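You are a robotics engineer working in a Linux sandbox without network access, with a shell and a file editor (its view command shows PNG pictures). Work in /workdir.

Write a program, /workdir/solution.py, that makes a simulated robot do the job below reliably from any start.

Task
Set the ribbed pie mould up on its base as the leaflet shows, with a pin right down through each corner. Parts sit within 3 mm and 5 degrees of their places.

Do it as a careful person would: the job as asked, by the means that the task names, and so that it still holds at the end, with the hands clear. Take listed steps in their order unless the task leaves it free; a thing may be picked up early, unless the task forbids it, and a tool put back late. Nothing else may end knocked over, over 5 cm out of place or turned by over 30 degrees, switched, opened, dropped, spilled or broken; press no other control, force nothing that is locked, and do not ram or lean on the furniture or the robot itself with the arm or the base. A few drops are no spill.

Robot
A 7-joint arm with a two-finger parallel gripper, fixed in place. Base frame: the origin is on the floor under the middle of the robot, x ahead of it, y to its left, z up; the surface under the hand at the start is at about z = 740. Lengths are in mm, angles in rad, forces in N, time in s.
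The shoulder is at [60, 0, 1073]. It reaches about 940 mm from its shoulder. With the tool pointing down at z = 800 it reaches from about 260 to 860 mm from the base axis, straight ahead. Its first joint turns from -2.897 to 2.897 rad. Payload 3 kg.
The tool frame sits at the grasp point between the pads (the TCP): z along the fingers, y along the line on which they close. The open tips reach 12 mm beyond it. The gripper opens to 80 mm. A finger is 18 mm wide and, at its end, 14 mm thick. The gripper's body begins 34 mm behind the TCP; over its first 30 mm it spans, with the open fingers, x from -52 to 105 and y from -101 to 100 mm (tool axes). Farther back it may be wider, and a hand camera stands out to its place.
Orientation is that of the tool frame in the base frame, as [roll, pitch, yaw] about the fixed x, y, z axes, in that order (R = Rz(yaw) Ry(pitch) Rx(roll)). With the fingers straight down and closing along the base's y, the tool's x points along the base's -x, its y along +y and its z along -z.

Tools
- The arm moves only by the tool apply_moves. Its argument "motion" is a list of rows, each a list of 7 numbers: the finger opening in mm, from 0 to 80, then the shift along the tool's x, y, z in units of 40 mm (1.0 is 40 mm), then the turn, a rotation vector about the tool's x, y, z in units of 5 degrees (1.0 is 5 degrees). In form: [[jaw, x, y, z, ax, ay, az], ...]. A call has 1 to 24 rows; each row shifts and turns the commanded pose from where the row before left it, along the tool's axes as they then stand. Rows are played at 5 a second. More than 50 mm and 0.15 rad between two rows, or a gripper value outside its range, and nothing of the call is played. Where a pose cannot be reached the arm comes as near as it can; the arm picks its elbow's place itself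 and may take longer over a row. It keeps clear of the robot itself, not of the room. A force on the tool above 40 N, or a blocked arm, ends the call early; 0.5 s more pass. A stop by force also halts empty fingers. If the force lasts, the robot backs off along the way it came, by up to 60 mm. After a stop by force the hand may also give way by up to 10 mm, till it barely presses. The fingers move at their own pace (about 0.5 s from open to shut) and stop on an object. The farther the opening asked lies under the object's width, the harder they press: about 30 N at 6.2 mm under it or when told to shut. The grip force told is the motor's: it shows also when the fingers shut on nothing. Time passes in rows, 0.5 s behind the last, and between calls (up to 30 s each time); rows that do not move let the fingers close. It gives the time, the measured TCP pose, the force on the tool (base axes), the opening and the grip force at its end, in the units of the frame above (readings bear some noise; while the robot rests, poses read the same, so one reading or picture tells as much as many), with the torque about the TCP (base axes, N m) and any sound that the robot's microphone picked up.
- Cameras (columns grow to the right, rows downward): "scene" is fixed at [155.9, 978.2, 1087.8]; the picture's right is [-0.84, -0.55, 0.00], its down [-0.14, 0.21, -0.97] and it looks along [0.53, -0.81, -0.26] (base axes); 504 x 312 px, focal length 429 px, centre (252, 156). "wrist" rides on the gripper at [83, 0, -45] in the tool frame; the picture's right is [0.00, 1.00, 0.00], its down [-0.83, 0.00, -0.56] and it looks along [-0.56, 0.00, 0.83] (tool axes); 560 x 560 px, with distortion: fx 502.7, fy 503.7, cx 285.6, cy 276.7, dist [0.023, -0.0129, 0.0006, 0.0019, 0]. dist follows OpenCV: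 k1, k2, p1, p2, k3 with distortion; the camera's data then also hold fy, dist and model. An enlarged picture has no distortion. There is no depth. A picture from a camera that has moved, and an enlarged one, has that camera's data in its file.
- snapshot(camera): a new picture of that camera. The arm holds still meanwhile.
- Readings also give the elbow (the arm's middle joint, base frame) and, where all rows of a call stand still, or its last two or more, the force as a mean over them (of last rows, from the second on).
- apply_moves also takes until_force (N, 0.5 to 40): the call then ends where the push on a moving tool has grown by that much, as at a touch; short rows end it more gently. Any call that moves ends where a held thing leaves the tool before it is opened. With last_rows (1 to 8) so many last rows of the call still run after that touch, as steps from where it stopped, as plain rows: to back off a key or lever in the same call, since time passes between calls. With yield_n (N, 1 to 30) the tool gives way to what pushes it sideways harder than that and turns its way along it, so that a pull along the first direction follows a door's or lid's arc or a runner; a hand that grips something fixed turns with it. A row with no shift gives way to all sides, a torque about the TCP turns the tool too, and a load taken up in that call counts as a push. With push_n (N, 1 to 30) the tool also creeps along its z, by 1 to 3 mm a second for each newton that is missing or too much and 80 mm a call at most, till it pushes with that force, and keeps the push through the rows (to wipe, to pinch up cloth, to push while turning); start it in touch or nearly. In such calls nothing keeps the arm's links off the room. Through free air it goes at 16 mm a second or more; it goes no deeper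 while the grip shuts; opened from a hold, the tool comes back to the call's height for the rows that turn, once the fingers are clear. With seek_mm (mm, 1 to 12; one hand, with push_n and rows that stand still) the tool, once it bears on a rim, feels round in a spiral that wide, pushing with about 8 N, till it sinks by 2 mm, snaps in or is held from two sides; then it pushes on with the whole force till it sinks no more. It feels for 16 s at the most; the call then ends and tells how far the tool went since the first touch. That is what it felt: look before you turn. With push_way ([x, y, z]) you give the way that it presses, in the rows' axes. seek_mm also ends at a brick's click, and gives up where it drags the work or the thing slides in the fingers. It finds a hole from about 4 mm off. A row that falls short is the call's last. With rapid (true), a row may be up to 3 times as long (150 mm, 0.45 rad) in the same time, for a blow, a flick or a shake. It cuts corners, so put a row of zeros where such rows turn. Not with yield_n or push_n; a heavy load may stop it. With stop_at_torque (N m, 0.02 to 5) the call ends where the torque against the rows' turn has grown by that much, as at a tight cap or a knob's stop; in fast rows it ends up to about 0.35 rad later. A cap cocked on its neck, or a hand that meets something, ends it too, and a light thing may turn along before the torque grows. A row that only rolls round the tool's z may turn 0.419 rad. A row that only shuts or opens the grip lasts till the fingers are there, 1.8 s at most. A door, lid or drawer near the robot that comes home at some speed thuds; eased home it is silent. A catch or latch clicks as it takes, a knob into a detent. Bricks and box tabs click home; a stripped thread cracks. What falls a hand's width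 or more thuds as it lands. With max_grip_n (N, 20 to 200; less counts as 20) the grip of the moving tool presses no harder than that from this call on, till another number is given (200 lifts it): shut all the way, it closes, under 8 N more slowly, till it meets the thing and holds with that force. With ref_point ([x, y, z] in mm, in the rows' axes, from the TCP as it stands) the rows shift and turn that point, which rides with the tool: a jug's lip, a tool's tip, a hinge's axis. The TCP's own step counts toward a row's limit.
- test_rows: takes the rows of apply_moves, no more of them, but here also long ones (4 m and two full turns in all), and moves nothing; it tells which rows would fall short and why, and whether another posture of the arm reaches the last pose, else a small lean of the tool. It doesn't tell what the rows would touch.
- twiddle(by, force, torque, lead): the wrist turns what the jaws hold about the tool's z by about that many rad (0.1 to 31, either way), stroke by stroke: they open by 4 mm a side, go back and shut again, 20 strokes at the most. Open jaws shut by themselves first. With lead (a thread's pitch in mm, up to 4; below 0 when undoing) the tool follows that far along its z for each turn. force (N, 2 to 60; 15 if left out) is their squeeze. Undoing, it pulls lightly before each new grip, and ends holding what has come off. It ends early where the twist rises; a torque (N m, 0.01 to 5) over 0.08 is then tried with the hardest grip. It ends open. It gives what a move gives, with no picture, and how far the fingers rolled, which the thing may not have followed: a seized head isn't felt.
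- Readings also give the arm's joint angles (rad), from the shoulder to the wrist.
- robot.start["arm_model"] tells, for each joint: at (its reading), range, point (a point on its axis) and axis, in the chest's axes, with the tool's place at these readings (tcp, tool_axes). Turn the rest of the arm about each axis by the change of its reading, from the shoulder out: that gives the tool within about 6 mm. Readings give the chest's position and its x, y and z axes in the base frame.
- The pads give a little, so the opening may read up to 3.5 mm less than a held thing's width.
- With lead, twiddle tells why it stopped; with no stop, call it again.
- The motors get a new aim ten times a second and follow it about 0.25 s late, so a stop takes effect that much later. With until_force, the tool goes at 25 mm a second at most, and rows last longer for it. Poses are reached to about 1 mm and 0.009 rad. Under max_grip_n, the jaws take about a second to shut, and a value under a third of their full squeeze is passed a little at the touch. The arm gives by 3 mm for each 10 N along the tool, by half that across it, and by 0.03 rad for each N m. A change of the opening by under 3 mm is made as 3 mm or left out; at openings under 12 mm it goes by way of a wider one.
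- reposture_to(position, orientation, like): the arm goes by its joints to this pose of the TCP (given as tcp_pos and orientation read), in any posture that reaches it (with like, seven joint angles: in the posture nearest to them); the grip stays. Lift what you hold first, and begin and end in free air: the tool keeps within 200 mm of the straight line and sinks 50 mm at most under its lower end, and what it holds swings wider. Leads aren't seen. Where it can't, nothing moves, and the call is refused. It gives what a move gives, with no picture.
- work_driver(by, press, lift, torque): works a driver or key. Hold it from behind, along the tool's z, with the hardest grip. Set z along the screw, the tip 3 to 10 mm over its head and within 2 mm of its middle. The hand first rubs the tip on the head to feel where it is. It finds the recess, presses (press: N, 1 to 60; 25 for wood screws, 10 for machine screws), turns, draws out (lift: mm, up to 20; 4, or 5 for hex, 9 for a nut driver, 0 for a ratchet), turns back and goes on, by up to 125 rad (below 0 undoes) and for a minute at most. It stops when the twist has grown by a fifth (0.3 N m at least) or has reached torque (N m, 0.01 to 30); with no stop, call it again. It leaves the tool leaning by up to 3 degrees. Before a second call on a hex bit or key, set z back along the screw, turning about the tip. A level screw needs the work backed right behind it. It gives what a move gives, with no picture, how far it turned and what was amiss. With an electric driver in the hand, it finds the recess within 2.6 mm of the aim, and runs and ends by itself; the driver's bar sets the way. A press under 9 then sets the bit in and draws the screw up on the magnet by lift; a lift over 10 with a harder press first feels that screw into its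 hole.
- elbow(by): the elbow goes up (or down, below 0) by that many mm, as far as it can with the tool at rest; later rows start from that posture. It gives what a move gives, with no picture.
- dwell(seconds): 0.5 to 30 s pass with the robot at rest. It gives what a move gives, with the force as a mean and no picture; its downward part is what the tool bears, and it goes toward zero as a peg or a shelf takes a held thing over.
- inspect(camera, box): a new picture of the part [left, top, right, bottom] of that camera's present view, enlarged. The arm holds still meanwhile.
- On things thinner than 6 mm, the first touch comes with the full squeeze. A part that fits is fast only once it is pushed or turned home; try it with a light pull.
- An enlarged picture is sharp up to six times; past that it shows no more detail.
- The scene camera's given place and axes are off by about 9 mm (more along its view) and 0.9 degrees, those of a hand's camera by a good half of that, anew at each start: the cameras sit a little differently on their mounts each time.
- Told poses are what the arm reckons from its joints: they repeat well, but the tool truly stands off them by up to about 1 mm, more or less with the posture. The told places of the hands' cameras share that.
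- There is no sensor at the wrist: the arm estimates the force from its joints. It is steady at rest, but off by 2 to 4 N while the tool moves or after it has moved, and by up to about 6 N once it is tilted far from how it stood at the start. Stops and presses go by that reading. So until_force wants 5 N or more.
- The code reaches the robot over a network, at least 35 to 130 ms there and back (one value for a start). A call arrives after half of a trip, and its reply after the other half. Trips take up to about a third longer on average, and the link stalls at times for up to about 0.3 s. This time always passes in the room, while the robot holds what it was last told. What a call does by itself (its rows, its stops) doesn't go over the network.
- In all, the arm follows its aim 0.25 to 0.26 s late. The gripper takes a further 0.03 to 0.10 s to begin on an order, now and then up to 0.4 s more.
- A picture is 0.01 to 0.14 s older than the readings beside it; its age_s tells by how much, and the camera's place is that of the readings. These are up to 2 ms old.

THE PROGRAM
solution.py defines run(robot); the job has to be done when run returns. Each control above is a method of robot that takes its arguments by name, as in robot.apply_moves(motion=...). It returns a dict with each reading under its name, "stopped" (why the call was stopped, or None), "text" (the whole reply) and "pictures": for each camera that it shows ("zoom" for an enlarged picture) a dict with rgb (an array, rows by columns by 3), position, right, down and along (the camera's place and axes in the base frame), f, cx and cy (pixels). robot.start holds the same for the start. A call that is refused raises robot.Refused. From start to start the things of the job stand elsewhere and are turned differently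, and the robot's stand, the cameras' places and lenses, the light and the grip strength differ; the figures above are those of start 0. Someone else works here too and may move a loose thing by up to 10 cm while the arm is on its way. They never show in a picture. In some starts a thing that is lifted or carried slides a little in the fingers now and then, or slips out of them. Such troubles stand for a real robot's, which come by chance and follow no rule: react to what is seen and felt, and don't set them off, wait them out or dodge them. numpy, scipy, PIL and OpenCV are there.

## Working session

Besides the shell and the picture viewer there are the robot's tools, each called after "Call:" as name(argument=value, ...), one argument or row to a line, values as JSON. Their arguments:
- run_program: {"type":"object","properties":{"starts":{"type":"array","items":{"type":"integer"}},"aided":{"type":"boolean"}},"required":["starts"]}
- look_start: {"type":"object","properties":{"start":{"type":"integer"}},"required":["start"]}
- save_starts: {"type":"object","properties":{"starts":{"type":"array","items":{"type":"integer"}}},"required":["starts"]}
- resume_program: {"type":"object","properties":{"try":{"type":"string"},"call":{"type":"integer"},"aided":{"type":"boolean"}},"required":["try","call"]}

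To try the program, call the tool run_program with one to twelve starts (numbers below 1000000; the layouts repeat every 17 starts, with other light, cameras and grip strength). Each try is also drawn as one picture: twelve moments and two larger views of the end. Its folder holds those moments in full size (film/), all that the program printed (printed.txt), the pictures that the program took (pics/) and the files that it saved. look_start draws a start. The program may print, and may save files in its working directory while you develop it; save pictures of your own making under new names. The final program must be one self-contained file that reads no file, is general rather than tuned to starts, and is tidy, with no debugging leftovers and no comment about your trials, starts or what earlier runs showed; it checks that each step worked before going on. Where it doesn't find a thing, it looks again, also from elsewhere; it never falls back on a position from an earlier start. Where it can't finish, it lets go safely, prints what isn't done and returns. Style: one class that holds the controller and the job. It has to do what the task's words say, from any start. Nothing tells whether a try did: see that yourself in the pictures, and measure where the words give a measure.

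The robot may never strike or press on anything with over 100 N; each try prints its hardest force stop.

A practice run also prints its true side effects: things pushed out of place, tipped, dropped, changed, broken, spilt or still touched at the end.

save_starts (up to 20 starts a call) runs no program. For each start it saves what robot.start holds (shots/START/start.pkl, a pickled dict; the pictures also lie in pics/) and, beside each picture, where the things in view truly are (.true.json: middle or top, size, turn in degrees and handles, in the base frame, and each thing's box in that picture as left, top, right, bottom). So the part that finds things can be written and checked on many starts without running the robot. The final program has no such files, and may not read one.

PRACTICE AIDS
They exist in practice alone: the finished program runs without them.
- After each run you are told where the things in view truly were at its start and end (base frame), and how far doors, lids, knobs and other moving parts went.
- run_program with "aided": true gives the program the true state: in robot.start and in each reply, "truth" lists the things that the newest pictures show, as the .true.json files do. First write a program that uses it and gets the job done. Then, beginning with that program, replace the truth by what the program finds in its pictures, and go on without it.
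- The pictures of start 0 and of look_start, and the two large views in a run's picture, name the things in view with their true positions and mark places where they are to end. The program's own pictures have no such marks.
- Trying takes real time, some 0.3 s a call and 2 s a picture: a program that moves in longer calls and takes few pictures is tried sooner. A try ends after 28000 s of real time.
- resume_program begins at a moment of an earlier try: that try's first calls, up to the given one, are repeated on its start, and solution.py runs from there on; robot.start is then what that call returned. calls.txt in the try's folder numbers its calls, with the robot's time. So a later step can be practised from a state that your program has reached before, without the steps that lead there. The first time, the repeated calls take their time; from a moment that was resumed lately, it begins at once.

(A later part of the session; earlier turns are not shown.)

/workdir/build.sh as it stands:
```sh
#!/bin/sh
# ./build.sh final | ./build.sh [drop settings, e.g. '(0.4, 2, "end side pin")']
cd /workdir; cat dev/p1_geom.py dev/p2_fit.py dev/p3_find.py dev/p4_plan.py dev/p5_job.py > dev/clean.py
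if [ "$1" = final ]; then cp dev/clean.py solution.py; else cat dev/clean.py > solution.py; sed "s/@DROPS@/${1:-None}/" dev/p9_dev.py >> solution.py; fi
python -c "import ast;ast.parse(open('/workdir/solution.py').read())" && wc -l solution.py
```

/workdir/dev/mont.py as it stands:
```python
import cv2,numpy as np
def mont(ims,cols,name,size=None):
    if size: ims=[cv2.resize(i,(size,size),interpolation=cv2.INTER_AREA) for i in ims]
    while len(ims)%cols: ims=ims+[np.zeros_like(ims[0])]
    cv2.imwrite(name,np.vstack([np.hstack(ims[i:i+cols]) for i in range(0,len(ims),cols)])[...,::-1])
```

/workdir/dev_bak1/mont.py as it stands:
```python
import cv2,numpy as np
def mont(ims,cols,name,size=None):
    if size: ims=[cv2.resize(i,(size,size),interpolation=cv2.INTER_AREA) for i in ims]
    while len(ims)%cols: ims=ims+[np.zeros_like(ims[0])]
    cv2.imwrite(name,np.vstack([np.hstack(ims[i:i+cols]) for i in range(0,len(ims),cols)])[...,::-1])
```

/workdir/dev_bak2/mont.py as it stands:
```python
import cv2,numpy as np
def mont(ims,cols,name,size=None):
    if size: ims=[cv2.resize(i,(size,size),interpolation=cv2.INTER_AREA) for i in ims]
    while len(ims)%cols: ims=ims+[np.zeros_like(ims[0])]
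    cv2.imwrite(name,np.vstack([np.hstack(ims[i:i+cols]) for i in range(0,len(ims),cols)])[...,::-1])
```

```bash
cd /workdir && cat dev/p9_dev.py dev/t16.py; sed -n 20,42p dev/p3_find.py
```

```text
# ---- development trace
import os, pickle, time, traceback, sys
_fit = fit
_state = Record(job=None, n=0, seen={}, drop=None, drops=0, lifts=0)
DROPS = @DROPS@
def _r(x, k=2): return np.round(np.asarray(x, float), k).tolist()
def _say(*a):
    with open('trace.txt', 'a') as f: print(*a, file=f)
def _log(f, who, views, outline, guess):
    D = inv(guess) @ f.pose; v = views[0]
    _say(f'   fit {who} v{getattr(v, "n", "?")} {outline.__qualname__.split(".")[0]} sup {f.support:.2f} n {len(f.hits)} d', _r(D[:3, 3]), _r(turn_of(D) / DEG), 'eff', _r(f.effort, 1))
    if hasattr(v, 'n'):
        if not hasattr(v, 'drawn'): v.drawn = v.rgb.astype(np.uint8).copy()
        for p, h in zip(project(v, apply(f.pose, f.points)), f.hits):
            if np.abs(p).max() < 2000: cv2.circle(v.drawn, tuple(np.int32(p * 16)), 14, (0, 255, 0) if h > 0.4 else (255, 0, 255), -1, cv2.LINE_AA, 4)
        cv2.imwrite(f'fit_{v.n:03d}.jpg', v.drawn[..., ::-1])
def fit(views, outline, guess, *a, **k):
    f = _fit(views, outline, guess, *a, **k); who = sys._getframe(1).f_code.co_name
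    if who not in ('walls_in', 'fit_mount', 'holder_in', '<listcomp>', 'best_fit', 'lying_in', 'fallen_pin'): _log(f, who, views, outline, guess)
    return f
_best_fit = best_fit
def best_fit(views, outline, guess, *a, **k):
    f = _best_fit(views, outline, guess, *a, **k); _log(f, sys._getframe(1).f_code.co_name, views, outline, guess); return f
_fallen_pin = fallen_pin
def fallen_pin(views, z, others):
    f = _fallen_pin(views, z, others)
    if f:
        for v in views: _log(_fit([v], pin_outline, f.pose, (0.01,) * 3 + (0, 0, 0), (0.8,), brass, others), 'fallen_pin', [v], pin_outline, f.pose)
    _say('  PIN', f and ('centre', _r(apply(f.pose, (0, 0, -33)), 1), 'tilt', _r(np.arccos(f.pose[2, 2]) / DEG, 0), 'roll', _r(np.arcsin(f.pose[2, 0]) / DEG, 0), 'sup', _r(f.support)))
    return f
class _Proxy:
    def __init__(s, robot): s.r = robot; s.start = robot.start; s.Refused = robot.Refused; s.calls = 0
    def __getattr__(s, name):
        def call(**k):
            if name == 'apply_moves' and _state.drop is not None and _state.job.held:
                rows = k['motion']
                if _state.drop < len(rows):
                    i = _state.drop; _state.drop = None; _say('  ** DEV DROP at row', i)
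                    w = min(80, _state.job.held.width + 14); more = (rows + [[0] * 7] * 3)[i:i + 3]
                    if i: getattr(s.r, name)(motion=rows[:i - 5]) if i > 16 else None
                    k = dict(motion=(rows[i - 5:i] if i > 16 else rows[:i]) + [[w] + r[1:] for r in more] + [[0] * 7] * 5)
                else: _state.drop -= len(rows)
            if s.calls > 800: raise KeyError('dev call cap')
            d = getattr(s.r, name)(**k); s.calls += 1
            if name == 'apply_moves':
                fr = sys._getframe(1); names = []
                while fr and len(names) < 6:
                    if fr.f_code.co_name not in ('play', 'call', 'wrapped'): names.append(fr.f_code.co_name)
                    fr = fr.f_back
                _say(f'  #{s.calls} t{d["time_s"]} {"<".join(names[:2])} rows {len(k["motion"])}', d['tcp_pos'], 'F', d['ft_force'], 'op', d['opening'], 'q', _r(d['joint angles'], 1), ('STOP ' + str(d['stopped'])[:60]) if d['stopped'] else '',
                     ' | '.join(l for l in d['text'].splitlines() if any(w in l.lower() for w in ('sound', 'heard', 'short', 'thud', 'click'))))
            elif d.get('truth'):
                _state.truth = d['truth']
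                for x in d['truth']:
                    old = _state.seen.setdefault(x['name'], [])
                    if all(length(np.array(x['centre']) - o) > 4 for o in old):
                        old.append(np.array(x['centre']))
                        if x['centre'][2] < 800 and (s.calls > 45 or len(old) > {'brass ring pin': 4, 'mould end': 2, 'mould side': 2}.get(x['name'], 1)): _say('  TRUTH', x['name'], x['centre'], x['yaw'], x['tilt'])
            return d
        return call
def _parts(parts): return [(t.kind.name, _r(middle_of(t), 0)) for t in parts]
def _wrap(name):
    orig = getattr(MouldJob, name)
    def wrapped(self, *a, **k):
        _state.job = self; t0 = time.process_time()
        _say(f'> {name}', *[getattr(x, 'name', getattr(getattr(x, 'kind', None), 'name', '')) for x in a])
        if name == 'take':
            _state.lifts += 1; _state.drop = None
            rng = np.random.default_rng(int(abs(self.base[0, 3]) * 1000) + _state.lifts)
            if DROPS and _state.drops < DROPS[1] and rng.random() < DROPS[0] and a[0].part.kind.name in DROPS[2]:
                _state.drop = int(rng.integers(3, 20)); _state.drops += 1
        try: r = orig(self, *a, **k)
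        except RuntimeError as e: _say(f'! {name}: {e}'); raise
        if name == 'calibrate': _say('  mount', _r(self.mount[:3, 3]), _r(turn_of(self.mount) / DEG), 'base', _r(self.base[:3, 3]), _r(yaw_of(self.base) / DEG))
        if name in ('survey', 'seek', 'regroup', 'stand_up', 'rake'): _say('  loose', _parts(self.loose), 'fallen', _parts(self.fallen), 'leaflet', self.leaflet is not None)
        if name == 'plan_grip':
            T = r and r.part.pose @ r.grip.hand
            _say('  grip', r and (_r(T[:3, 3], 0), _r(r.grip.hand[:3, 3]), 'lean', _r(lean_and_heading(T)[0] / DEG, 0), 'reach', _r(spare_reach(T)), 'op', r.opening), 'cpu', _r(time.process_time() - t0, 1))
        if name in ('ramps', 'free_spots'): _say('  n', len(r), 'cpu', _r(time.process_time() - t0, 1))
        if name in ('plan_drag', 'plan_rake'): _say(' ', name[5:], r and (_r(r.start, 0), _r(r.by, 0), 'ring ->', _r(r.end[:3, 3], 0)), 'cpu', _r(time.process_time() - t0, 1))
        if name in ('release', 'swing_up'): _state.drop = None
        if name == 'check':
            for s in self.fitted(): _say('  seat', _r((s.pose - s.place)[:3, 3]), _r(wrap(yaw_of(s.pose) - yaw_of(s.place), np.pi) / DEG), 'tilt', _r(s.pose[:2, 2] / DEG))
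        return r
    setattr(MouldJob, name, wrapped)
for _n in ('calibrate survey seek plan_grip pick take hover put_wall put_pin check release refind_base stand_up swing_up plan_drag drag '
           'take_out set_aside regroup note_fallen_pins note_fallen_walls plan_rake rake let_go look_round ramps free_spots count_pins').split(): _wrap(_n)
_look, _settle, _height = MouldJob.look, MouldJob.settle, MouldJob.height_over
def look(self):
    v = _look(self); _state.n += 1; v.n = _state.n
    with open('views.pkl', 'ab') as f:
        pickle.dump(dict(n=v.n, call=self.robot.calls, told=v.told, pose=v.pose, tool=v.tool, opening=v.opening, f=v.f, c=v.c, dist=v.dist, png=cv2.imencode('.png', v.rgb.astype(np.uint8))[1],
                         base=self.base, held=self.held and (self.held.kind.name, self.held.pose), slots=[s.pose for s in self.slots], truth=getattr(_state, 'truth', None),
                         things=[(t.kind.name, t.pose) for t in self.around()]), f)
    _say(f'  look v{v.n} #{self.robot.calls}')
    if self.held:
        k = self.held.kind; c = apply(v.tool @ self.held.pose, (0, 0, -33 if k is PIN else 30.9))
        near = [x for x in getattr(_state, 'truth', None) or [] if k.name in x['name'] and length(x['centre'] - c) < 40]
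        for x in near: _say('   inhand truth-est', _r((x['centre'] - c) @ (v.tool @ self.held.pose)[:3, :3], 1), 'tilt', x['tilt'], 'yaw', _r(wrap(x['yaw'] - yaw_of(v.tool @ self.held.pose) / DEG, 180), 1))
    return v
def settle(self, goal, points, *a):
    _settle(self, goal, points, *a); _say('   settled', _r(apply(self.tool, points) - apply(goal, points)))
def height_over(self, place):
    h = _height(self, place); _say('   height', _r(h), 'xy', _r((inv(self.base) @ self.tool @ self.held.pose - place)[:2, 3])); return h
MouldJob.look, MouldJob.settle, MouldJob.height_over = look, settle, height_over
def run(robot):
    t0 = time.process_time()
    try: MouldJob(_Proxy(robot)).run()
    except Exception as e: _say(traceback.format_exc()); print('EXC', repr(e))
    tr = getattr(_state, 'truth', None) or []
    b = [x for x in tr if x['name'] == 'mould base']
    if b:
        B = upright(np.array(b[0]['centre']) - (0, 0, 4), b[0]['yaw'] * DEG); out = []
        for name, want, yaw in (('mould end', (90, 0, 34), 90), ('mould side', (0, 36, 34), 0), ('brass ring pin', (90, 36, 47), 0)):
            for x in tr:
                if x['name'] == name: out.append((length(np.abs(apply(inv(B), x['centre'])) - want), abs(wrap(x['yaw'] - b[0]['yaw'] - yaw, 180)), x['tilt']))
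        good = sum(e < 2.5 and a < 4 and t < 4 for e, a, t in out)
        msg = f'SCORE {good}/8 worst {_r(np.max(out, 0), 1) if out else None}'; _say(msg); print(msg)
    _say('cpu', round(time.process_time() - t0)); print('dev drops', _state.drops)
# offline: what rescue would do for the recorded landings
from t12 import *
exec(open('/workdir/dev/p5_job.py').read())
known={}
for run,n,x,vs,V in cases():
    for v in vs: v.warmth=table_warmth(V[2]); v.load=[]
    v=vs[0]
    J=MouldJob.__new__(MouldJob); J.base=v.base; J.table=v.base[2,3]; J.held=None; J.fallen=[]; J.strokes=[]
    J.slots=[Record(kind=kind, place=upright(at, yaw), pose=None) for kind, at, yaw in ([(END, (x_, 0, GROOVE_FLOOR), np.pi / 2) for x_ in (-CORNER_X, CORNER_X)]+ [(SIDE, (0, y, GROOVE_FLOOR), 0) for y in (-CORNER_Y, CORNER_Y)]+ [(PIN, (x_, y, GROOVE_FLOOR + PIN_LENGTH), 0) for x_ in (-CORNER_X, CORNER_X) for y in (-CORNER_Y, CORNER_Y)])]
    for s,p in zip(J.slots,v.slots): s.pose=p
    th=[Record(kind=KINDS[k],pose=T) for k,T in v.things]
    J.holder=[t for t in th if t.kind is HOLDER][0]; J.leaflet=([t for t in th if t.kind is LEAFLET]+[None])[0]; J.loose=[t for t in th if t.kind is PIN]
    J.homes=[T for u in V.values() for k,T in u.things if k in('end','side')] or [J.base]
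    W=_W(run) if False else None
    oth=J.things()+known.setdefault(run,[])
    if x['tilt']<5:
        known[run].append(Record(kind=PIN,pose=upright(np.array(x['centre'])+33*EZ,x['yaw']*DEG))); continue
    f=fallen_pin(vs,J.table,oth); known[run].append(Record(kind=PIN,pose=f.pose))
    T=along_axis(f.pose[:3,3],f.pose[:3,2]); part=Record(kind=PIN,pose=T if lies(T) else T@upright((0,0,0),np.pi/2),on_edge=abs(f.pose[2,1])<0.6); J.fallen=[part]
    out=[]; t=time.time()
    for k in range(6):
        if J.plan_lift(part): out.append('LIFT'); break
        b=J.plan_rake(part)
        if not b: out.append('NONE'); break
        J.strokes.append(b); part=Record(kind=PIN,pose=b.end); part.pose[2,3]=J.floor(b.end[:3,3])[2]+2.2; J.fallen=[part]; out.append((int(length(b.start-f.pose[:3,3])) if k==0 else '',rr(apply(inv(J.base),b.end[:3,3])[:2],0)))
    print(run[9:],n,'ring',rr(apply(inv(J.base),T[:3,3]),0),'tilt',x['tilt'],str(out).replace('.0','').replace("'', ",''),rr(time.time()-t,1))

def patches(view, mask, z, least, grain=5):
    """The mask's patches of at least so many mm2 and grain px across, each as the smallest rectangle round it at height z."""
    mask = cv2.morphologyEx((mask & clear_of_fingers(view)).astype(np.uint8), cv2.MORPH_OPEN, np.ones((grain, grain)))
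    found = []
    for contour in cv2.findContours(mask, cv2.RETR_EXTERNAL, cv2.CHAIN_APPROX_NONE)[0]:
        rim = on_plane(view, contour[:, 0], z)[:, :2].astype(np.float32)
        area = cv2.contourArea(rim)
        if area >= least:
            middle, (a, b), angle = cv2.minAreaRect(rim)
            found.append(Record(pose=upright((*middle, TABLE_Z), angle * DEG + (a < b) * np.pi / 2),
                                size=np.array([max(a, b), min(a, b)]), area=area))
    return sorted(found, key=lambda patch: -patch.area)


def base_patches(view):
    """Dark blue patches that may be the base or a part of it."""
    light, warmth = view.rgb.mean(2), hue(view)
    bright = light > np.percentile(light, 70)
    mask = (light < 0.62 * np.median(light[bright])) & (warmth < np.median(warmth[bright]) - 0.4)
    return [p for p in patches(view, mask, TABLE_Z + BASE_TOP, 2500) if p.size[0] < 290 and p.size[1] < 175]
```

```bash
cd /workdir/dev && cat t12.py | head -40; time python t16.py
```

```text
from lib import *
import os
def cases():
    for run in sorted(os.listdir('/workdir/runs')):
        if not run.startswith('027'): continue
        L=[l for l in open(f'/workdir/runs/{run}/trace.txt') if l.startswith('LANDED')]
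        ns=[int(l.split()[1]) for l in L]; V=load(run,[2]+[n+k for n in ns for k in (-2,-1,0,1,2)])
        for l,n in zip(L,ns): yield run,n,eval(l.split(' ',2)[2]),[V[n+k] for k in range(3)],V
if __name__=='__main__':
  last=None
  for run,n,x,vs,V in cases():
    if run==last or x['tilt']!=90: continue
    last=run; v=vs[1]; s=cv2.GaussianBlur(v.rgb,(0,0),0.8)
    F=np.stack([np.log((s[...,0]+8)/(s[...,2]+8)),np.log((s[...,0]+8)/(s[...,1]+8)),s.mean(2)],-1)
    c=np.array(x['centre']); 
    px=project(v,c+np.linspace(-15,15,20)[:,None]*level(x['yaw']*DEG+np.pi/2)); px2=project(v,c+np.linspace(-15,15,20)[:,None]*level(x['yaw']*DEG))
    p=max((sample(F,q) for q in (px,px2)),key=lambda a:a[:,0].mean())
    H=[T for k,T in v.things if k=='pin holder'][0]; u=V[n-1]; s=cv2.GaussianBlur(u.rgb,(0,0),0.8)
    G=np.stack([np.log((s[...,0]+8)/(s[...,2]+8)),np.log((s[...,0]+8)/(s[...,1]+8)),s.mean(2)],-1)
    h=sample(G,project(u,apply(H,[(a,b,36) for a in range(-80,81,10) for b in(-15,15)])))
    side=np.sign(apply(inv(H),u.pose[:3,3])[1]); hs=sample(G,project(u,apply(H,[(a,25*side,b) for a in range(-80,81,10) for b in(10,25)])))
    print(run,'table',rr(np.median(F.reshape(-1,3),0)),'pin',rr(np.median(p,0)),'top',rr(np.median(h,0)),'side',rr(np.median(hs,0)))
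  print(x)
17 61 ring [-9.0, 68.0, 6.0] tilt 87 [(19, [-17, 178]), 'LIFT'] 0.5
17 70 ring [-175.0, 52.0, 2.0] tilt 90 [(18, [-163, -12]), ([-203, -5]), ([-173, -32]), ([-131, -82]), ([-69, -103]), ([-67, -167])] 2.2
17 79 ring [-126.0, 73.0, 6.0] tilt 77 [(17, [-165, 27]), ([-172, -12]), ([-127, -113]), ([-75, -152]), 'LIFT'] 1.6
19 52 ring [-108.0, 55.0, 20.0] tilt 77 [(26, [-11, 107]), ([32, 156]), 'LIFT'] 0.9
19 61 ring [-148.0, 167.0, 3.0] tilt 90 [(19, [-166, 105]), ([-126, 107]), ([-158, 83]), ([-103, 107]), ([-153, 74]), ([-98, 97])] 2.3
19 70 ring [-43.0, 89.0, 2.0] tilt 90 [(18, [-125, 127]), ([-163, 45]), ([-157, -20]), ([-196, -10]), ([-168, -40]), ([-130, -92])] 1.8
19 79 ring [-21.0, 84.0, 4.0] tilt 99 [(19, [56, 163]), 'LIFT'] 0.5
21 53 ring [139.0, -248.0, 3.0] tilt 90 ['NONE'] 0.6
21 62 ring [-57.0, -77.0, 3.0] tilt 90 [(18, [-99, -156]), 'LIFT'] 0.6
21 71 ring [94.0, -56.0, 12.0] tilt 83 [(22, [182, -41]), ([192, -100]), ([205, -68]), ([192, -100]), ([180, -133]), ([192, -100])] 2.5
23 87 ring [-134.0, 70.0, 3.0] tilt 90 [(19, [-182, 83]), 'LIFT'] 0.5
23 96 ring [74.0, -90.0, 4.0] tilt 97 [(19, [55, -178]), 'LIFT'] 0.6
23 105 ring [66.0, 43.0, 21.0] tilt 82 ['NONE'] 0.1
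23 114 ring [67.0, -99.0, 2.0] tilt 90 [(18, [53, -158]), 'LIFT'] 0.5
30 53 ring [-39.0, 185.0, 3.0] tilt 90 [(18, [-2, 198]), 'LIFT'] 0.6
30 62 ring [-105.0, 20.0, 8.0] tilt 90 [(18, [-188, -13]), ([-215, 17]), ([-186, -36]), ([-224, 11]), ([-230, 50]), ([-226, 100])] 1.4
30 71 ring [-167.0, 28.0, 3.0] tilt 90 [(19, [-231, 40]), ([-249, 149]), 'LIFT'] 0.6
30 80 ring [92.0, 103.0, 3.0] tilt 90 [(18, [72, 159]), 'LIFT'] 0.6
31 58 ring [-163.0, -169.0, 1.0] tilt 90 [(18, [-98, -160]), 'LIFT'] 0.5
31 67 ring [151.0, -88.0, 2.0] tilt 90 [(18, [136, -152]), 'LIFT'] 0.5
31 76 ring [37.0, -76.0, 2.0] tilt 90 [(18, [-3, -178]), 'LIFT'] 0.5
34 52 ring [-157.0, 230.0, 3.0] tilt 90 [(18, [-92, 239]), 'LIFT'] 0.6
34 61 ring [-14.0, 73.0, 4.0] tilt 90 [(19, [-26, 183]), 'LIFT'] 0.5
34 70 ring [-68.0, 81.0, 3.0] tilt 90 [(18, [-25, 182]), 'LIFT'] 0.5
35 52 ring [-49.0, -76.0, 2.0] tilt 90 [(18, [-12, -180]), 'LIFT'] 0.6
35 70 ring [105.0, -162.0, 1.0] tilt 90 [(18, [54, -130]), ([-50, -164]), 'LIFT'] 0.8
36 52 ring [-138.0, 227.0, 3.0] tilt 90 [(19, [-152, 164]), ([-113, 168]), ([-138, 125]), ([-51, 102]), ([22, 155]), 'LIFT'] 2.4
36 61 ring [86.0, -34.0, 76.0] tilt 30 ['LIFT'] 3.3
36 70 ring [-33.0, 119.0, 12.0] tilt 125 [(19, [62, 174]), 'LIFT'] 0.5
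36 79 ring [168.0, 26.0, 4.0] tilt 97 ['LIFT'] 0.2
38 64 ring [171.0, -245.0, 3.0] tilt 90 [(18, [134, -191]), ([170, -138]), ([132, -127]), ([171, -96]), ([111, -101]), ([169, -85])] 2.4
38 73 ring [-85.0, -86.0, 2.0] tilt 90 [(18, [-96, -155]), 'LIFT'] 0.6
38 87 ring [-73.0, -49.0, 71.0] tilt 24 [(74, [-73, -49]), ([-156, -122]), 'LIFT'] 2.3
real	1m19.367s
user	1m19.218s
sys	0m0.210s
```

```bash
cd /workdir && ./build.sh '(0.55, 2, "pin")' && python dev/names.py; cat dev/tr.py; cat dev/mf.py
```

```text
2036 solution.py
undefined []
unused ['_', '__init__']
self undefined set() unused {'__init__', 'run'}
long lines [649, 1000]
import sys,re
# tr.py RUN [from_line to_line] : compact outline of a trace
L=open(f'/workdir/runs/{sys.argv[1]}/trace.txt').read().splitlines()
a,b=(int(sys.argv[2]),int(sys.argv[3])) if len(sys.argv)>3 else (0,len(L))
out=[];cur='';last=None;v=''
for i,l in enumerate(L[a:b],a+1):
    m=re.match(r'  look (v\d+)',l)
    if m: v=m[1]
    if l.startswith('> '):
        w=l[2:].strip()
        if w.split()[0] in('hover','release','note_fallen_pins','note_fallen_walls','look_round','plan_hook','plan_rake','plan_drag','ramps','free_spots','count_pins','plan_grip','put_wall','put_pin'): continue
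        if w!=last: cur+=f' {w}@{i}'
        last=w
    elif l.startswith('!') and (not out or l.split(':')[1] not in out[-1] or cur) or 'DEV DROP' in l or l.startswith('Trace') or 'Error' in l:
        out.append(f'{cur} {v} {l.strip()}'); cur=''; last=None
    elif 'TRUTH' in l and int(l.split()[-1].split('.')[0])>3:
        cur+=' <'+re.sub(r'\.0|mould |brass ring |TRUTH |,','',l.strip())+'>'
    elif l.startswith('  loose') and "fallen []" not in l: cur+=' {'+re.sub(r"\.0|[',()]",'',l.split('fallen')[1].split('leaflet')[0]).strip()+'}'
    elif re.match(r'  (grip|drag|hook|rake|PIN) None',l): cur+=' '+l.split()[0]+'=None'
print('\n'.join(o[:1500] for o in out+[cur]))
import sys;sys.path.insert(0,'/workdir/dev')
from mont import *
import pickle,os
def views(run):
    out={}
    with open(f'/workdir/runs/{run}/views.pkl','rb') as f:
        while True:
            try: d=pickle.load(f)
            except EOFError: return out
            out[d['n']]=d
if __name__=='__main__':
    ims=[]
    for a in sys.argv[2:]:
        run,ns=a.split(':'); V=None
        for n in ns.split(','):
            f=f'/workdir/runs/{run}/fit_{int(n):03d}.jpg'
            if os.path.exists(f): ims.append(cv2.imread(f)[...,::-1])
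            else: V=V or views(run); ims.append(cv2.imdecode(V[int(n)]['png'],1))
    mont(ims,int(sys.argv[1]),'/workdir/pics/a.png',560 if len(ims)<=3 else 480 if len(ims)<=6 else 400)
```

Call:
run_program(
  starts=[0,1,2,13],
  aided=true,
)

```text
start 0: the program ran to its end; ended at 1562 s after 801 calls; force stops 0; side effects: pm pin1 is still touched; picture: runs/029_start0/film.png
truly, at the start (base frame, mm): mould base middle [560.0, 241.0, 744.0], turned -21.0 degrees; mould end middle [440.0, 73.0, 771.0], turned -92.0 degrees; mould side middle [533.0, 512.0, 771.0], turned -56.0 degrees; mould end middle [580.0, 19.0, 771.0], turned -94.0 degrees; mould side middle [705.0, 503.0, 771.0], turned -89.0 degrees; brass ring pin middle [675.0, 61.0, 790.0], turned -77.0 degrees; brass ring pin middle [686.0, 18.0, 790.0], turned -77.0 degrees; brass ring pin middle [695.0, -26.0, 790.0], turned -77.0 degrees; brass ring pin middle [706.0, -70.0, 790.0], turned -77.0 degrees
truly, at the end (base frame, mm): mould base middle [560.0, 242.0, 744.0], turned -21.0 degrees; mould end middle [476.0, 273.0, 774.0], turned 69.0 degrees; mould side middle [573.0, 275.0, 774.0], turned -21.0 degrees; mould end middle [644.0, 209.0, 774.0], turned 70.0 degrees; mould side middle [548.0, 208.0, 774.0], turned -21.0 degrees; brass ring pin middle [657.0, 243.0, 787.0], turned 159.0 degrees; brass ring pin middle [631.0, 176.0, 853.0], turned 159.0 degrees; brass ring pin middle [519.0, 33.0, 742.0], turned -47.0 degrees; brass ring pin middle [488.0, 307.0, 787.0], turned 159.0 degrees; pin holder middle [690.0, -5.0, 758.0], turned -77.0 degrees; leaflet middle [884.0, 286.0, 873.0], turned -99.0 degrees
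Setback: the pin slipped out of the fingers.
Setback: the pin slipped out of the fingers.
Setback: the pin did not stand up.
Setback: the pin slipped out of the fingers.
Setback: the pin did not stand up.
EXC KeyError('dev call cap')
SCORE 6/8 worst [187.3, 26.0, 90.0]
dev drops 2

start 1: the program ran to its end; ended at 1572 s after 801 calls; force stops 0; side effects: pm pin2 is still touched; picture: runs/029_start1/film.png
truly, at the start (base frame, mm): mould base middle [619.0, 313.0, 744.0], turned -155.0 degrees; mould end middle [695.0, 57.0, 771.0], turned -92.0 degrees; mould side middle [533.0, 570.0, 771.0], turned -88.0 degrees; mould end middle [556.0, 115.0, 771.0], turned -51.0 degrees; mould side middle [677.0, 538.0, 771.0], turned -85.0 degrees; brass ring pin middle [810.0, 168.0, 790.0], turned -77.0 degrees; brass ring pin middle [821.0, 124.0, 790.0], turned -77.0 degrees; brass ring pin middle [830.0, 80.0, 790.0], turned -77.0 degrees; brass ring pin middle [841.0, 36.0, 790.0], turned -77.0 degrees
truly, at the end (base frame, mm): mould base middle [619.0, 313.0, 744.0], turned -155.0 degrees; mould end middle [537.0, 275.0, 774.0], turned -66.0 degrees; mould side middle [634.0, 280.0, 774.0], turned -155.0 degrees; mould end middle [701.0, 351.0, 774.0], turned -66.0 degrees; mould side middle [605.0, 346.0, 774.0], turned -155.0 degrees; brass ring pin middle [552.0, 241.0, 787.0], turned 25.0 degrees; brass ring pin middle [523.0, 307.0, 853.0], turned -155.0 degrees; brass ring pin middle [486.0, 435.0, 742.0], turned 41.0 degrees; pin holder middle [825.0, 101.0, 758.0], turned -77.0 degrees
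Setback: the pin slipped out of the fingers.
Setback: the pin slipped out of the fingers.
Setback: the pin slipped out of the fingers.
Setback: the pin did not stand up.
Setback: the pin did not stand up.
Setback: the pin did not stand up.
Setback: the pin slipped out of the fingers.
EXC KeyError('dev call cap')
SCORE 6/8 worst [139.9, 16.0, 90.0]
dev drops 2

start 2: the program ran to its end; ended at 1552 s after 801 calls; force stops 0; side effects: pm pin1 is still touched; picture: runs/029_start2/film.png
truly, at the start (base frame, mm): mould base middle [620.0, 324.0, 744.0], turned 177.0 degrees; mould end middle [536.0, 180.0, 771.0], turned -123.0 degrees; mould side middle [455.0, 500.0, 771.0], turned -54.0 degrees; mould end middle [555.0, 60.0, 771.0], turned -64.0 degrees; mould side middle [683.0, 592.0, 771.0], turned -113.0 degrees; brass ring pin middle [676.0, 153.0, 790.0], turned -78.0 degrees; brass ring pin middle [686.0, 109.0, 790.0], turned -78.0 degrees; brass ring pin middle [695.0, 65.0, 790.0], turned -78.0 degrees; brass ring pin middle [706.0, 22.0, 790.0], turned -78.0 degrees; pin holder middle [690.0, 86.0, 758.0], turned -78.0 degrees
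truly, at the end (base frame, mm): mould base middle [620.0, 324.0, 744.0], turned 177.0 degrees; mould end middle [530.0, 329.0, 774.0], turned -93.0 degrees; mould side middle [622.0, 360.0, 774.0], turned -3.0 degrees; mould end middle [710.0, 318.0, 774.0], turned 86.0 degrees; mould side middle [618.0, 288.0, 774.0], turned -3.0 degrees; brass ring pin middle [528.0, 293.0, 787.0], turned 177.0 degrees; brass ring pin middle [395.0, 346.0, 784.0], turned 0.0 degrees; brass ring pin middle [401.0, 365.0, 742.0], turned -32.0 degrees; brass ring pin middle [571.0, 219.0, 742.0], turned 94.0 degrees; pin holder middle [690.0, 86.0, 758.0], turned -78.0 degrees
Setback: the pin slipped out of the fingers.
Setback: the pin slipped out of the fingers.
Setback: the pin did not stand up.
Setback: the pin did not stand up.
Setback: the pin did not stand up.
Setback: the pin did not stand up.
Setback: the fingers did not close on the pin.
Setback: the pin did not stand up.
Setback: the pin did not stand up.
EXC KeyError('dev call cap')
SCORE 5/8 worst [124.1, 83.0, 90.0]
dev drops 2

start 13: the program ran to its end; ended at 1617 s after 801 calls; force stops 0; side effects: pm pin1 is still touched; picture: runs/029_start13/film.png
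truly, at the start (base frame, mm): mould base middle [682.0, 258.0, 744.0], turned 149.0 degrees; mould end middle [481.0, 23.0, 771.0], turned -61.0 degrees; mould side middle [558.0, 534.0, 771.0], turned -89.0 degrees; mould end middle [582.0, 48.0, 771.0], turned -63.0 degrees; mould side middle [757.0, 496.0, 771.0], turned -58.0 degrees; brass ring pin middle [760.0, 95.0, 790.0], turned -123.0 degrees; brass ring pin middle [735.0, 57.0, 790.0], turned -123.0 degrees; brass ring pin middle [710.0, 20.0, 790.0], turned -123.0 degrees; brass ring pin middle [686.0, -18.0, 790.0], turned -123.0 degrees
truly, at the end (base frame, mm): mould base middle [682.0, 258.0, 744.0], turned 149.0 degrees; mould end middle [605.0, 304.0, 774.0], turned -121.0 degrees; mould side middle [701.0, 289.0, 774.0], turned -31.0 degrees; mould end middle [759.0, 211.0, 774.0], turned 60.0 degrees; mould side middle [664.0, 227.0, 774.0], turned 149.0 degrees; brass ring pin middle [757.0, 97.0, 790.0], turned -121.0 degrees; brass ring pin middle [796.0, 273.0, 888.0], turned 31.0 degrees; brass ring pin middle [741.0, 180.0, 787.0], turned -31.0 degrees; brass ring pin middle [821.0, 265.0, 742.0], turned 29.0 degrees; leaflet middle [1016.0, 195.0, 873.0], turned -90.0 degrees; pin holder middle [721.0, 39.0, 758.0], turned -123.0 degrees
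Setback: the pin slipped out of the fingers.
Setback: the pin slipped out of the fingers.
EXC KeyError('dev call cap')
SCORE 5/8 worst [143.2, 90.0, 90.0]
dev drops 2
```

```bash
cd /workdir && for s in 0 1 2 13; do echo "== $s"; python dev/tr.py 029_start$s | cut -c1-1300; done
```

```text
== 0
 calibrate@1 seek@55 survey@56 pick end@77 take@84 check@126 pick end@134 take@141 check@187 pick side@197 take@204 check@250 pick side@262 take@269 check@317 pick pin@331 take@341 v50 ** DEV DROP at row 0
 v50 ! put_pin: the pin slipped out of the fingers
 regroup@367 check@368 pick pin@387 take@397 check@445 pick pin@461 take@471 v62 ** DEV DROP at row 1
 v62 ! hover: the pin slipped out of the fingers
 regroup@494 check@495 <pin [638 -28 742] 30 90> seek@515 {[pin [622 0 741]]} grip=None rake pin@544 pick pin@545 take@555 <pin [567 -34 742] 75 90> {[pin [535 -25 741]]} check@635 stand_up@656 take@657 swing_up@677 <pin [535 154 796] 156 14> v82 ! stand_up: the pin did not stand up
 regroup@691 check@692 <pin [511 157 742] -119 90> seek@713 {[pin [483 173 742]]} grip=None rake pin@742 pick pin@743 take@753 <pin [476 115 742] -170 90> {[pin [471 147 741]]} grip=None rake pin@805 <pin [429 111 742] 159 90> {[pin [442 142 741]]} check@875 stand_up@899 take@900 swing_up@919 v105 ! swing_up: the pin slipped out of the fingers
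 regroup@925 check@928 <pin [603 305 747] -143 83> seek@950 {[pin [624 280 750]]} grip=None rake pin@979 take_out@980 take@985 {[pin [623 280 750]]} grip=None rake pin@1038 <pin [659 345 742] 164 90> {[pin [651 314 741]]} grip=None <pin [701 328 742] 123 90> {[pin [674 311 742]]} grip=None <pin [667 362 742] 178 90> {[pin [667 329 741]]} grip=None <pin [714 355 742] 135 90> {[pin [691 332 741]]} check@1227 grip=None rake pin@1252 take_out@1253 take@1258 <pin [676 378 742] -170 90> {[pin [683 346 742]]} grip=None rake pin@1315 <pin [638 365 742] -127 90> {[pin [665 345 741]]} grip=None <pin [669 403 742] -163 90> {[pin [680 372 741]]} check@1423 stand_up@1446 take@1447 swing_up@1466 <pin [519 161 797] 160 16> v158 ! stand_up: the pin did not stand up
 regroup@1480 check@1481 <pin [535 144 742] -94 90> seek@1503 {[pin [569 142 742]]} grip=None rake pin@1532 take_out@1533 take@1538 <pin [541 85 742] -43 90> {[pin [564 109 741]]} grip=None rake pin@1595 <pin [579 55 742] -12 90> {[pin [586 88 742]]} check@1661 grip=None rake pin@1686 take_out@1687 take@1692 <pin [526 78 742] -64 90> {[pin [556 92 741]]} grip=None rake pin@1747 <pin [551 38 742] -31 90> {[pin [568 67 741]]} grip=None <pin [508 76 742] -82 90> {[pin [541 80 741]]} check@1853 grip=None rake pin@1879 take_out@1880 take@1885 <pin [519 33 742] -47 90> {[pin [544 56 741]]} v205 Traceback (most recent call last):
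 v205 if s.calls > 800: raise KeyError('dev call cap')
 v205 KeyError: 'dev call cap'

== 1
 calibrate@1 seek@55 survey@56 pick end@77 take@85 check@130 pick end@138 take@145 check@189 pick side@199 take@206 check@254 pick side@266 take@273 check@319 pick pin@333 take@343 v49 ** DEV DROP at row 9
 v49 ! hover: the pin slipped out of the fingers
 regroup@363 check@364 <pin [713 423 742] -163 90> seek@383 {[pin [704 454 741]]} stand_up@410 take@411 v57 ** DEV DROP at row 2
 v57 ! stand_up: the pin slipped out of the fingers
 regroup@431 check@434 <pin [575 408 742] -157 90> seek@454 {[pin [563 438 741]]} stand_up@481 take@482 swing_up@500 v65 ! swing_up: the pin slipped out of the fingers
 regroup@506 check@509 <pin [581 390 742] 149 90> seek@528 {[pin [598 418 741]]} grip=None rake pin@557 pick pin@558 take@569 <pin [541 449 742] -163 90> {[pin [531 480 741]]} check@647 stand_up@667 take@668 swing_up@687 <pin [585 401 795] -155 14> v85 ! stand_up: the pin did not stand up
 regroup@701 check@702 <pin [567 371 742] 115 90> seek@722 {[pin [537 357 741]]} grip=None rake pin@752 pick pin@753 take@764 <pin [533 419 742] 166 90> {[pin [525 388 741]]} grip=None rake pin@819 <pin [486 428 742] -164 90> {[pin [495 397 740]]} grip=None <pin [443 411 742] -130 90> {[pin [468 389 740]]} grip=None <pin [499 487 742] -104 90> {[pin [531 478 741]]} check@968 stand_up@990 take@991 swing_up@1010 <pin [642 225 796] -156 16> v117 ! stand_up: the pin did not stand up
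 regroup@1024 check@1025 <pin [606 235 751] 2 77> seek@1046 {[pin [574 234 759]]} grip=None rake pin@1075 pick pin@1076 take@1087 <pin [603 171 742] -141 90> {[pin [583 196 741]]} grip=None rake pin@1143 <pin [556 143 742] 165 90> {[pin [565 175 741]]} grip=None <pin [610 137 742] -140 90> {[pin [590 163 741]]} check@1258 grip=None rake pin@1284 take_out@1285 take@1290 <pin [571 108 742] -177 90> {[pin [569 141 741]]} check@1373 stand_up@1401 take@1402 swing_up@1421 <pin [571 393 794] -156 15> v156 ! stand_up: the pin did not stand up
 regroup@1435 check@1436 <pin [609 387 742] -64 90> seek@1463 {[pin [639 401 741]]} grip=None rake pin@1492 take_out@1493 take@1498 <pin [567 467 742] -25 90> {[pin [581 497 741]]} check@1582 stand_up@1605 take@1606 swing_up@1625 v175 ! swing_up: the pin slipped out of the fingers
 regroup@1631 check@1634 <pin [584 376 745] -53 86> seek@1656 {[pin [557 358 746]]} grip=None rake pin@1686 take_out@1687 take@1692 <pin [546 414 742] 0 90> {[pin [546 381 741]]} grip=None rake pin@1748 <pin [497 405 742] 54 90> {[pin [524 386 741]]} grip=None <pin [533 439 742] 1 90> {[pin [533 407 741]]} grip=None <pin [486 435 742] 41 90> {[pin [508 410 741]]} v202 Traceback (most recent call last):
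 v202 if s.calls > 800: raise KeyError('dev call cap')
 v202 KeyError: 'dev call cap'

== 2
 calibrate@1 seek@55 survey@56 pick end@77 take@84 check@127 pick end@135 take@142 check@185 pick side@195 take@202 check@248 pick side@260 take@267 check@316 pick pin@330 take@340 v49 ** DEV DROP at row 3
 v49 ! hover: the pin slipped out of the fingers
 regroup@360 check@361 <pin [464 263 742] -99 90> seek@380 {[pin [497 258 742]]} grip=None rake pin@409 pick pin@410 take@420 v59 ** DEV DROP at row 10
 v59 ! rake: the pin slipped out of the fingers
 regroup@437 check@438 <pin [483 310 742] -169 90> {[pin [497 258 742]]} seek@457 {[pin [497 258 742] pin [477 343 742]]} grip=None rake pin@486 pick pin@487 take@497 <pin [451 175 742] -152 90> {[pin [477 343 742] pin [467 146 742]]} grip=None rake pin@550 <pin [443 341 742] -139 90> {[pin [467 146 742] pin [422 366 742]]} check@622 stand_up@642 take@643 swing_up@664 <pin [609 419 796] -2 14> v83 ! stand_up: the pin did not stand up
 regroup@678 check@679 <pin [590 438 742] 65 90> {[pin [422 366 742]]} seek@699 {[pin [422 366 742] pin [561 452 742]]} stand_up@726 take@727 swing_up@747 <pin [474 366 794] -92 15> v92 ! stand_up: the pin did not stand up
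 regroup@761 check@762 <pin [481 336 742] -166 90> {[pin [561 452 742]]} seek@782 {[pin [561 452 742] pin [489 304 742]]} grip=None rake pin@811 pick pin@812 take@822 <pin [572 485 742] 35 90> {[pin [489 304 742] pin [553 512 741]]} grip=None rake pin@876 <pin [424 325 742] 171 90> {[pin [553 512 741] pin [419 293 741]]} grip=None <pin [392 333 742] 160 90> {[pin [553 512 741] pin [381 302 741]]} check@992 stand_up@1014 take@1015 swing_up@1034 <pin [582 236 794] 176 14> v120 ! stand_up: the pin did not stand up
 regroup@1048 check@1049 <pin [612 224 742] -96 90> {[pin [381 302 741]]} seek@1070 {[pin [381 302 741] pin [645 221 742]]} stand_up@1097 take@1098 swing_up@1117 v129 ! stand_up: the pin did not stand up
 regroup@1130 check@1131 <pin [493 351 745] 7 87> {[pin [645 221 742]]} grip=None rake pin@1158 pick pin@1159 take@1169 v134 ! take: the fingers did not close on the pin
 regroup@1187 check@1190 {[pin [645 221 742]]} seek@1210 {[pin [645 221 742] pin [496 319 746]]} grip=None rake pin@1239 take_out@1240 take@1245 <pin [616 165 742] -45 90> {[pin [496 319 746] pin [640 188 741]]} grip=None rake pin@1299 <pin [447 337 742] 60 90> {[pin [640 188 741] pin [476 321 742]]} grip=None <pin [585 202 742] -78 90> {[pin [476 321 742] pin [618 209 741]]} grip=None <pin [405 262 742] 3 90> {[pin [618 209 741] pin [407 230 741]]} grip=None <pin [607 148 742] -27 90> {[pin [407 230 741] pin [623 177 742]]} grip=None <pin [567 172 742] -58 90> {[pin [407 230 741] pin [595 190 742]]} grip=None <pin [595 135 742] -26 90> {[pin [407 230 741] pin [610 164 742]]} grip=None <pin [558 159 742] -61 90> {[pin [407 230 741] pin [587 175 742]]} grip=None <pin [585 119 742] -28 90> {[pin [407 230 741] pin [602 148 742]]} grip=None <pin [547 146 742] -61 90> {[pin [407 230 741] pin [576 162 741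]]} check@1709 stand_up@1731 take@1732 swing_up@1751 v189 ! stand_up: the pin did not stand up
 regroup@1764 check@1765 <pin [459 354 742] -7 90> {[pin [576 162 741]]} seek@1786 {[pin [576 162 741] pin [455 322 742]]} stand_up@1813 take@1814 swing_up@1833 <pin [598 236 795] 177 15> v198 ! stand_up: the pin did not stand up
 regroup@1847 check@1848 <pin [571 219 742] 94 90> {[pin [455 322 742]]} seek@1869 {[pin [455 322 742] pin [539 217 742]]} grip=None rake pin@1899 take_out@1900 take@1905 v208 Traceback (most recent call last):
 v208 if s.calls > 800: raise KeyError('dev call cap')
 v208 KeyError: 'dev call cap'

== 13
 calibrate@1 seek@55 survey@56 pick end@78 take@85 check@128 pick end@136 take@143 check@189 pick side@199 take@207 check@255 pick side@267 take@274 check@323 pick pin@337 take@347 v49 ** DEV DROP at row 6
 v49 ! hover: the pin slipped out of the fingers
 regroup@368 check@369 <pin [751 135 745] -30 86> seek@388 {[pin [769 162 746]]} grip=None rake pin@417 pick pin@418 take@429 <pin [817 131 742] -101 90> {[pin [850 124 741]]} grip=None rake pin@480 <pin [823 164 742] -95 90> {[pin [856 161 741]]} grip=None <pin [825 198 742] -88 90> {[pin [858 198 741]]} grip=None {[pin [858 161 742]]} grip=None <pin [825 127 742] -89 90> {[pin [858 126 742]]} grip=None <pin [822 157 742] -73 90> {[pin [854 167 742]]} grip=None <pin [845 130 742] -102 90> {[pin [877 122 742]]} grip=None <pin [861 170 742] -147 90> {[pin [879 142 741]]} grip=None <pin [835 157 742] -168 90> {[pin [843 124 742]]} grip=None <pin [863 166 742] -151 90> {[pin [880 137 741]]} grip=None <pin [852 115 742] 178 90> {[pin [852 82 741]]} grip=None <pin [820 118 742] 164 90> {[pin [812 86 742]]} grip=None {[pin [851 80 741]]} grip=None <pin [817 71 742] 152 90> {[pin [802 42 741]]} grip=None <pin [829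 21 742] -177 90> {[pin [830 8 749]]} grip=None <pin [792 11 742] -140 90> {[pin [814 -15 741]]} check@1079 stand_up@1099 take@1100 v128 ** DEV DROP at row 4
 v128 ! stand_up: the pin slipped out of the fingers
 regroup@1118 check@1119 <pin [740 101 778] -145 90> seek@1139 {[pin [759 73 777]]} grip=None rake pin@1168 pick pin@1169 take@1179 <pin [761 89 778] -108 90> {[pin [793 78 777]]} grip=None rake pin@1232 {[pin [804 42 742]]} grip=None <pin [821 -1 742] -30 90> {[pin [838 27 741]]} grip=None {[pin [803 45 741]]} grip=None <pin [836 39 742] -52 90> {[pin [863 59 741]]} grip=None <pin [821 108 742] -4 90> {[pin [825 140 741]]} grip=None <pin [856 103 742] -8 90> {[pin [861 135 741]]} grip=None <pin [826 105 742] 6 90> {[pin [824 137 741]]} grip=None <pin [856 120 742] -23 90> {[pin [870 150 742]]} grip=None {[pin [831 160 741]]} grip=None <pin [862 124 742] -10 90> {[pin [868 156 742]]} grip=None <pin [822 138 742] -54 90> {[pin [850 157 741]]} grip=None <pin [833 189 742] -23 90> {[pin [847 218 741]]} grip=None <pin [863 175 742] -33 90> {[pin [882 202 741]]} grip=None <pin [854 224 742] -2 90> {[pin [856 257 742]]} grip=None <pin [821 265 742] 29 90> {[pin [806 293 742]]} grip=None v202 Traceback (most recent call last):
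 v202 if s.calls > 800: raise KeyError('dev call cap')
 v202 KeyError: 'dev call cap'
```

```bash
cd /workdir && sed -n 650,692p runs/029_start0/trace.txt | cut -c1-220; sed -n 915,926p runs/029_start0/trace.txt | cut -c1-220; python dev/mf.py 3 029_start0:81,82 029_start1:85 029_start2:83,129,189
```

```text
  seat [0.87, -0.24, -0.23] 0.58 tilt [0.0, 0.0]
  seat [-1.44, -0.62, 0.03] 0.83 tilt [0.0, 0.0]
> ramps pin
  n 12 cpu 0.0
> plan_grip  
  grip ([535.0, -25.0, 752.0], [-0.0, 10.8, 0.0], 'lean', [0.0, 1.0, -0.0], 'reach', 150.52, 'op', 40.0) cpu 0.1
> stand_up 
> take 
  #267 t465.9 travel<reach rows 16 [537.9, -25.6, 841.7] F [-2.1, 0.4, -0.1] op 40.0 q [0.1, 0.2, -0.2, 2.5, 0.1, 0.5, 0.1]  
  #268 t466.8 glide<travel rows 1 [535.3, -24.8, 841.5] F [-0.6, -1.5, -0.2] op 40.0 q [0.1, 0.2, -0.2, 2.5, 0.1, 0.4, 0.1]  
  look v80 #269
   fit fit_lying v80 pin_outline sup 0.89 n 131 d [-0.04, 0.0, -0.22] [0.0, 0.31, 0.0] eff 0.0
  #270 t470.0 glide<take rows 5 [535.5, -25.4, 782.5] F [0.4, -0.2, 2.7] op 40.0 q [0.1, 0.4, -0.2, 2.4, 0.2, 0.3, 0.1]  
  look v81 #271
   fit fit_lying v81 pin_outline sup 0.67 n 131 d [0.34, 0.0, -0.23] [-0.0, 0.77, 0.0] eff 0.0
  #272 t471.7 glide<touch_down rows 3 [536.0, -25.9, 758.9] F [-3.0, 2.2, 3.5] op 40.0 q [0.1, 0.5, -0.1, 2.4, 0.2, 0.3, 0.0]  
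  #273 t474.1 glide<touch_down rows 9 [536.2, -25.6, 752.4] F [-1.7, 1.4, 3.9] op 40.0 q [0.1, 0.5, -0.1, 2.4, 0.2, 0.3, 0.0] STOP stopped in row 9: the force on the tool changed by as much a 
  #274 t474.9 glide<rise rows 1 [536.0, -25.6, 753.6] F [-0.8, 1.7, 3.0] op 40.0 q [0.1, 0.5, -0.1, 2.4, 0.2, 0.3, 0.0]  
  #275 t476.4 jaws<take rows 3 [536.0, -25.6, 753.5] F [-0.9, 1.4, 2.4] op 20.7 q [0.1, 0.5, -0.1, 2.4, 0.2, 0.3, 0.0]  
  #276 t477.8 glide<take rows 4 [535.5, -25.7, 787.9] F [-0.3, 1.1, -0.5] op 20.7 q [0.1, 0.4, -0.2, 2.4, 0.2, 0.3, 0.1]  
  #277 t479.0 glide<take rows 3 [536.0, -25.7, 858.0] F [-1.7, 0.6, 1.2] op 20.7 q [0.2, 0.2, -0.2, 2.5, 0.1, 0.5, 0.1]  
> ramps pin
  n 12 cpu 0.0
  #278 t482.1 travel<reach rows 12 [510.8, 108.0, 845.6] F [-1.5, 0.7, 2.3] op 20.7 q [0.2, 0.2, 0.0, 2.5, -0.2, 0.5, -0.8]  
  #279 t485.9 glide<touch_down rows 8 [509.2, 108.8, 768.6] F [-0.5, 1.6, -0.3] op 20.7 q [0.2, 0.4, -0.0, 2.4, -0.2, 0.3, -0.8]  
  #280 t489.9 glide<touch_down rows 16 [508.7, 108.4, 753.2] F [-1.9, 1.3, 1.0] op 20.7 q [0.2, 0.5, -0.0, 2.4, -0.2, 0.3, -0.8] STOP stopped in row 16: the force on the tool changed by as much  
  #281 t490.7 glide<rise rows 1 [508.7, 108.4, 754.4] F [0.1, 1.8, -0.2] op 20.7 q [0.2, 0.5, -0.0, 2.4, -0.2, 0.3, -0.8]  
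> swing_up   
  #282 t492.8 glide<swing_up rows 15 [511.7, 115.6, 753.6] F [-0.5, 0.0, -0.3] op 20.7 q [0.3, 0.5, -0.0, 2.4, -0.2, 0.3, -0.7] STOP stopped in row 7: the force on the tool changed by as much a 
  #283 t498.2 swing_up<stand_up rows 24 [513.8, 122.3, 784.5] F [-5.3, -2.9, 1.5] op 20.7 q [0.2, 0.4, 0.0, 2.4, -0.2, 0.4, -0.8]  
  #284 t502.9 swing_up<stand_up rows 20 [539.7, 188.0, 831.0] F [-3.4, -0.7, -0.3] op 20.5 q [0.2, 0.3, 0.1, 2.4, -0.1, 0.4, -0.8]  
  #285 t504.3 glide<stand_up rows 4 [528.9, 159.5, 839.0] F [-0.9, 2.4, 0.9] op 20.5 q [0.2, 0.3, 0.1, 2.4, -0.1, 0.4, -0.8]  
  TRUTH brass ring pin [535.0, 154.0, 796.0] 156.0 14
  look v82 #286
   inhand truth-est [7.4, -3.0, 2.4] tilt 14 yaw -2.7
   fit stand_up v82 point_outline sup 0.13 n 39 d [0.0, 0.1, 0.09] [26.52, -0.15, -0.03] eff 0.2
> release
  #287 t506.0 jaws<release rows 3 [528.9, 159.7, 838.9] F [-0.4, 2.1, 1.4] op 33.6 q [0.2, 0.3, 0.1, 2.4, -0.1, 0.4, -0.8]  
  #288 t507.2 glide<rise rows 3 [528.5, 159.6, 868.8] F [0.3, 1.5, -1.2] op 33.6 q [0.2, 0.2, 0.1, 2.4, -0.1, 0.5, -0.8]  
  #289 t508.4 glide<rise rows 3 [528.1, 159.1, 919.6] F [0.9, 0.9, -0.3] op 33.6 q [0.2, 0.1, 0.1, 2.4, -0.0, 0.6, -0.9]  
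! stand_up: the pin did not stand up
> regroup
> check
  #377 t678.5 travel<reach rows 9 [611.3, 373.2, 846.3] F [-1.5, 1.0, -0.3] op 20.7 q [0.6, 0.7, 0.1, 1.6, -0.2, 1.0, -0.5]  
  #378 t682.1 glide<touch_down rows 8 [611.0, 373.1, 769.7] F [-0.8, 1.3, 1.2] op 20.7 q [0.6, 0.9, 0.1, 1.6, -0.2, 0.9, -0.5]  
  #379 t686.1 glide<touch_down rows 15 [610.4, 372.9, 755.0] F [-0.4, 1.7, 0.6] op 20.7 q [0.6, 0.9, 0.1, 1.6, -0.2, 0.9, -0.5] STOP stopped in row 15: the force on the tool changed by as much  
  #380 t686.9 glide<rise rows 1 [610.2, 372.9, 756.0] F [0.3, 1.5, -0.7] op 20.7 q [0.6, 0.9, 0.1, 1.6, -0.2, 0.9, -0.5]  
> swing_up   
  #381 t689.1 glide<swing_up rows 15 [608.0, 365.6, 756.6] F [0.6, 1.3, 0.8] op 20.7 q [0.6, 0.9, 0.1, 1.6, -0.2, 0.8, -0.5] STOP stopped in row 8: the force on the tool changed by as much a 
  #382 t694.5 swing_up<stand_up rows 24 [605.3, 358.5, 787.8] F [1.4, 4.0, 1.4] op 20.7 q [0.5, 0.8, 0.1, 1.7, -0.2, 0.9, -0.5]  
  #383 t699.3 swing_up<stand_up rows 20 [580.7, 295.0, 832.4] F [-1.0, 0.0, -0.2] op 0.0 q [0.4, 0.5, 0.1, 2.0, -0.1, 0.6, -0.6] STOP stopped in row 20: the held thing left the tool; the command 
! swing_up: the pin slipped out of the fingers
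! stand_up: the pin slipped out of the fingers
> regroup
  #384 t700.8 jaws<regroup rows 3 [580.7, 295.0, 832.4] F [-0.9, 0.0, -0.2] op 12.0 q [0.4, 0.5, 0.1, 2.0, -0.1, 0.6, -0.6]  
```

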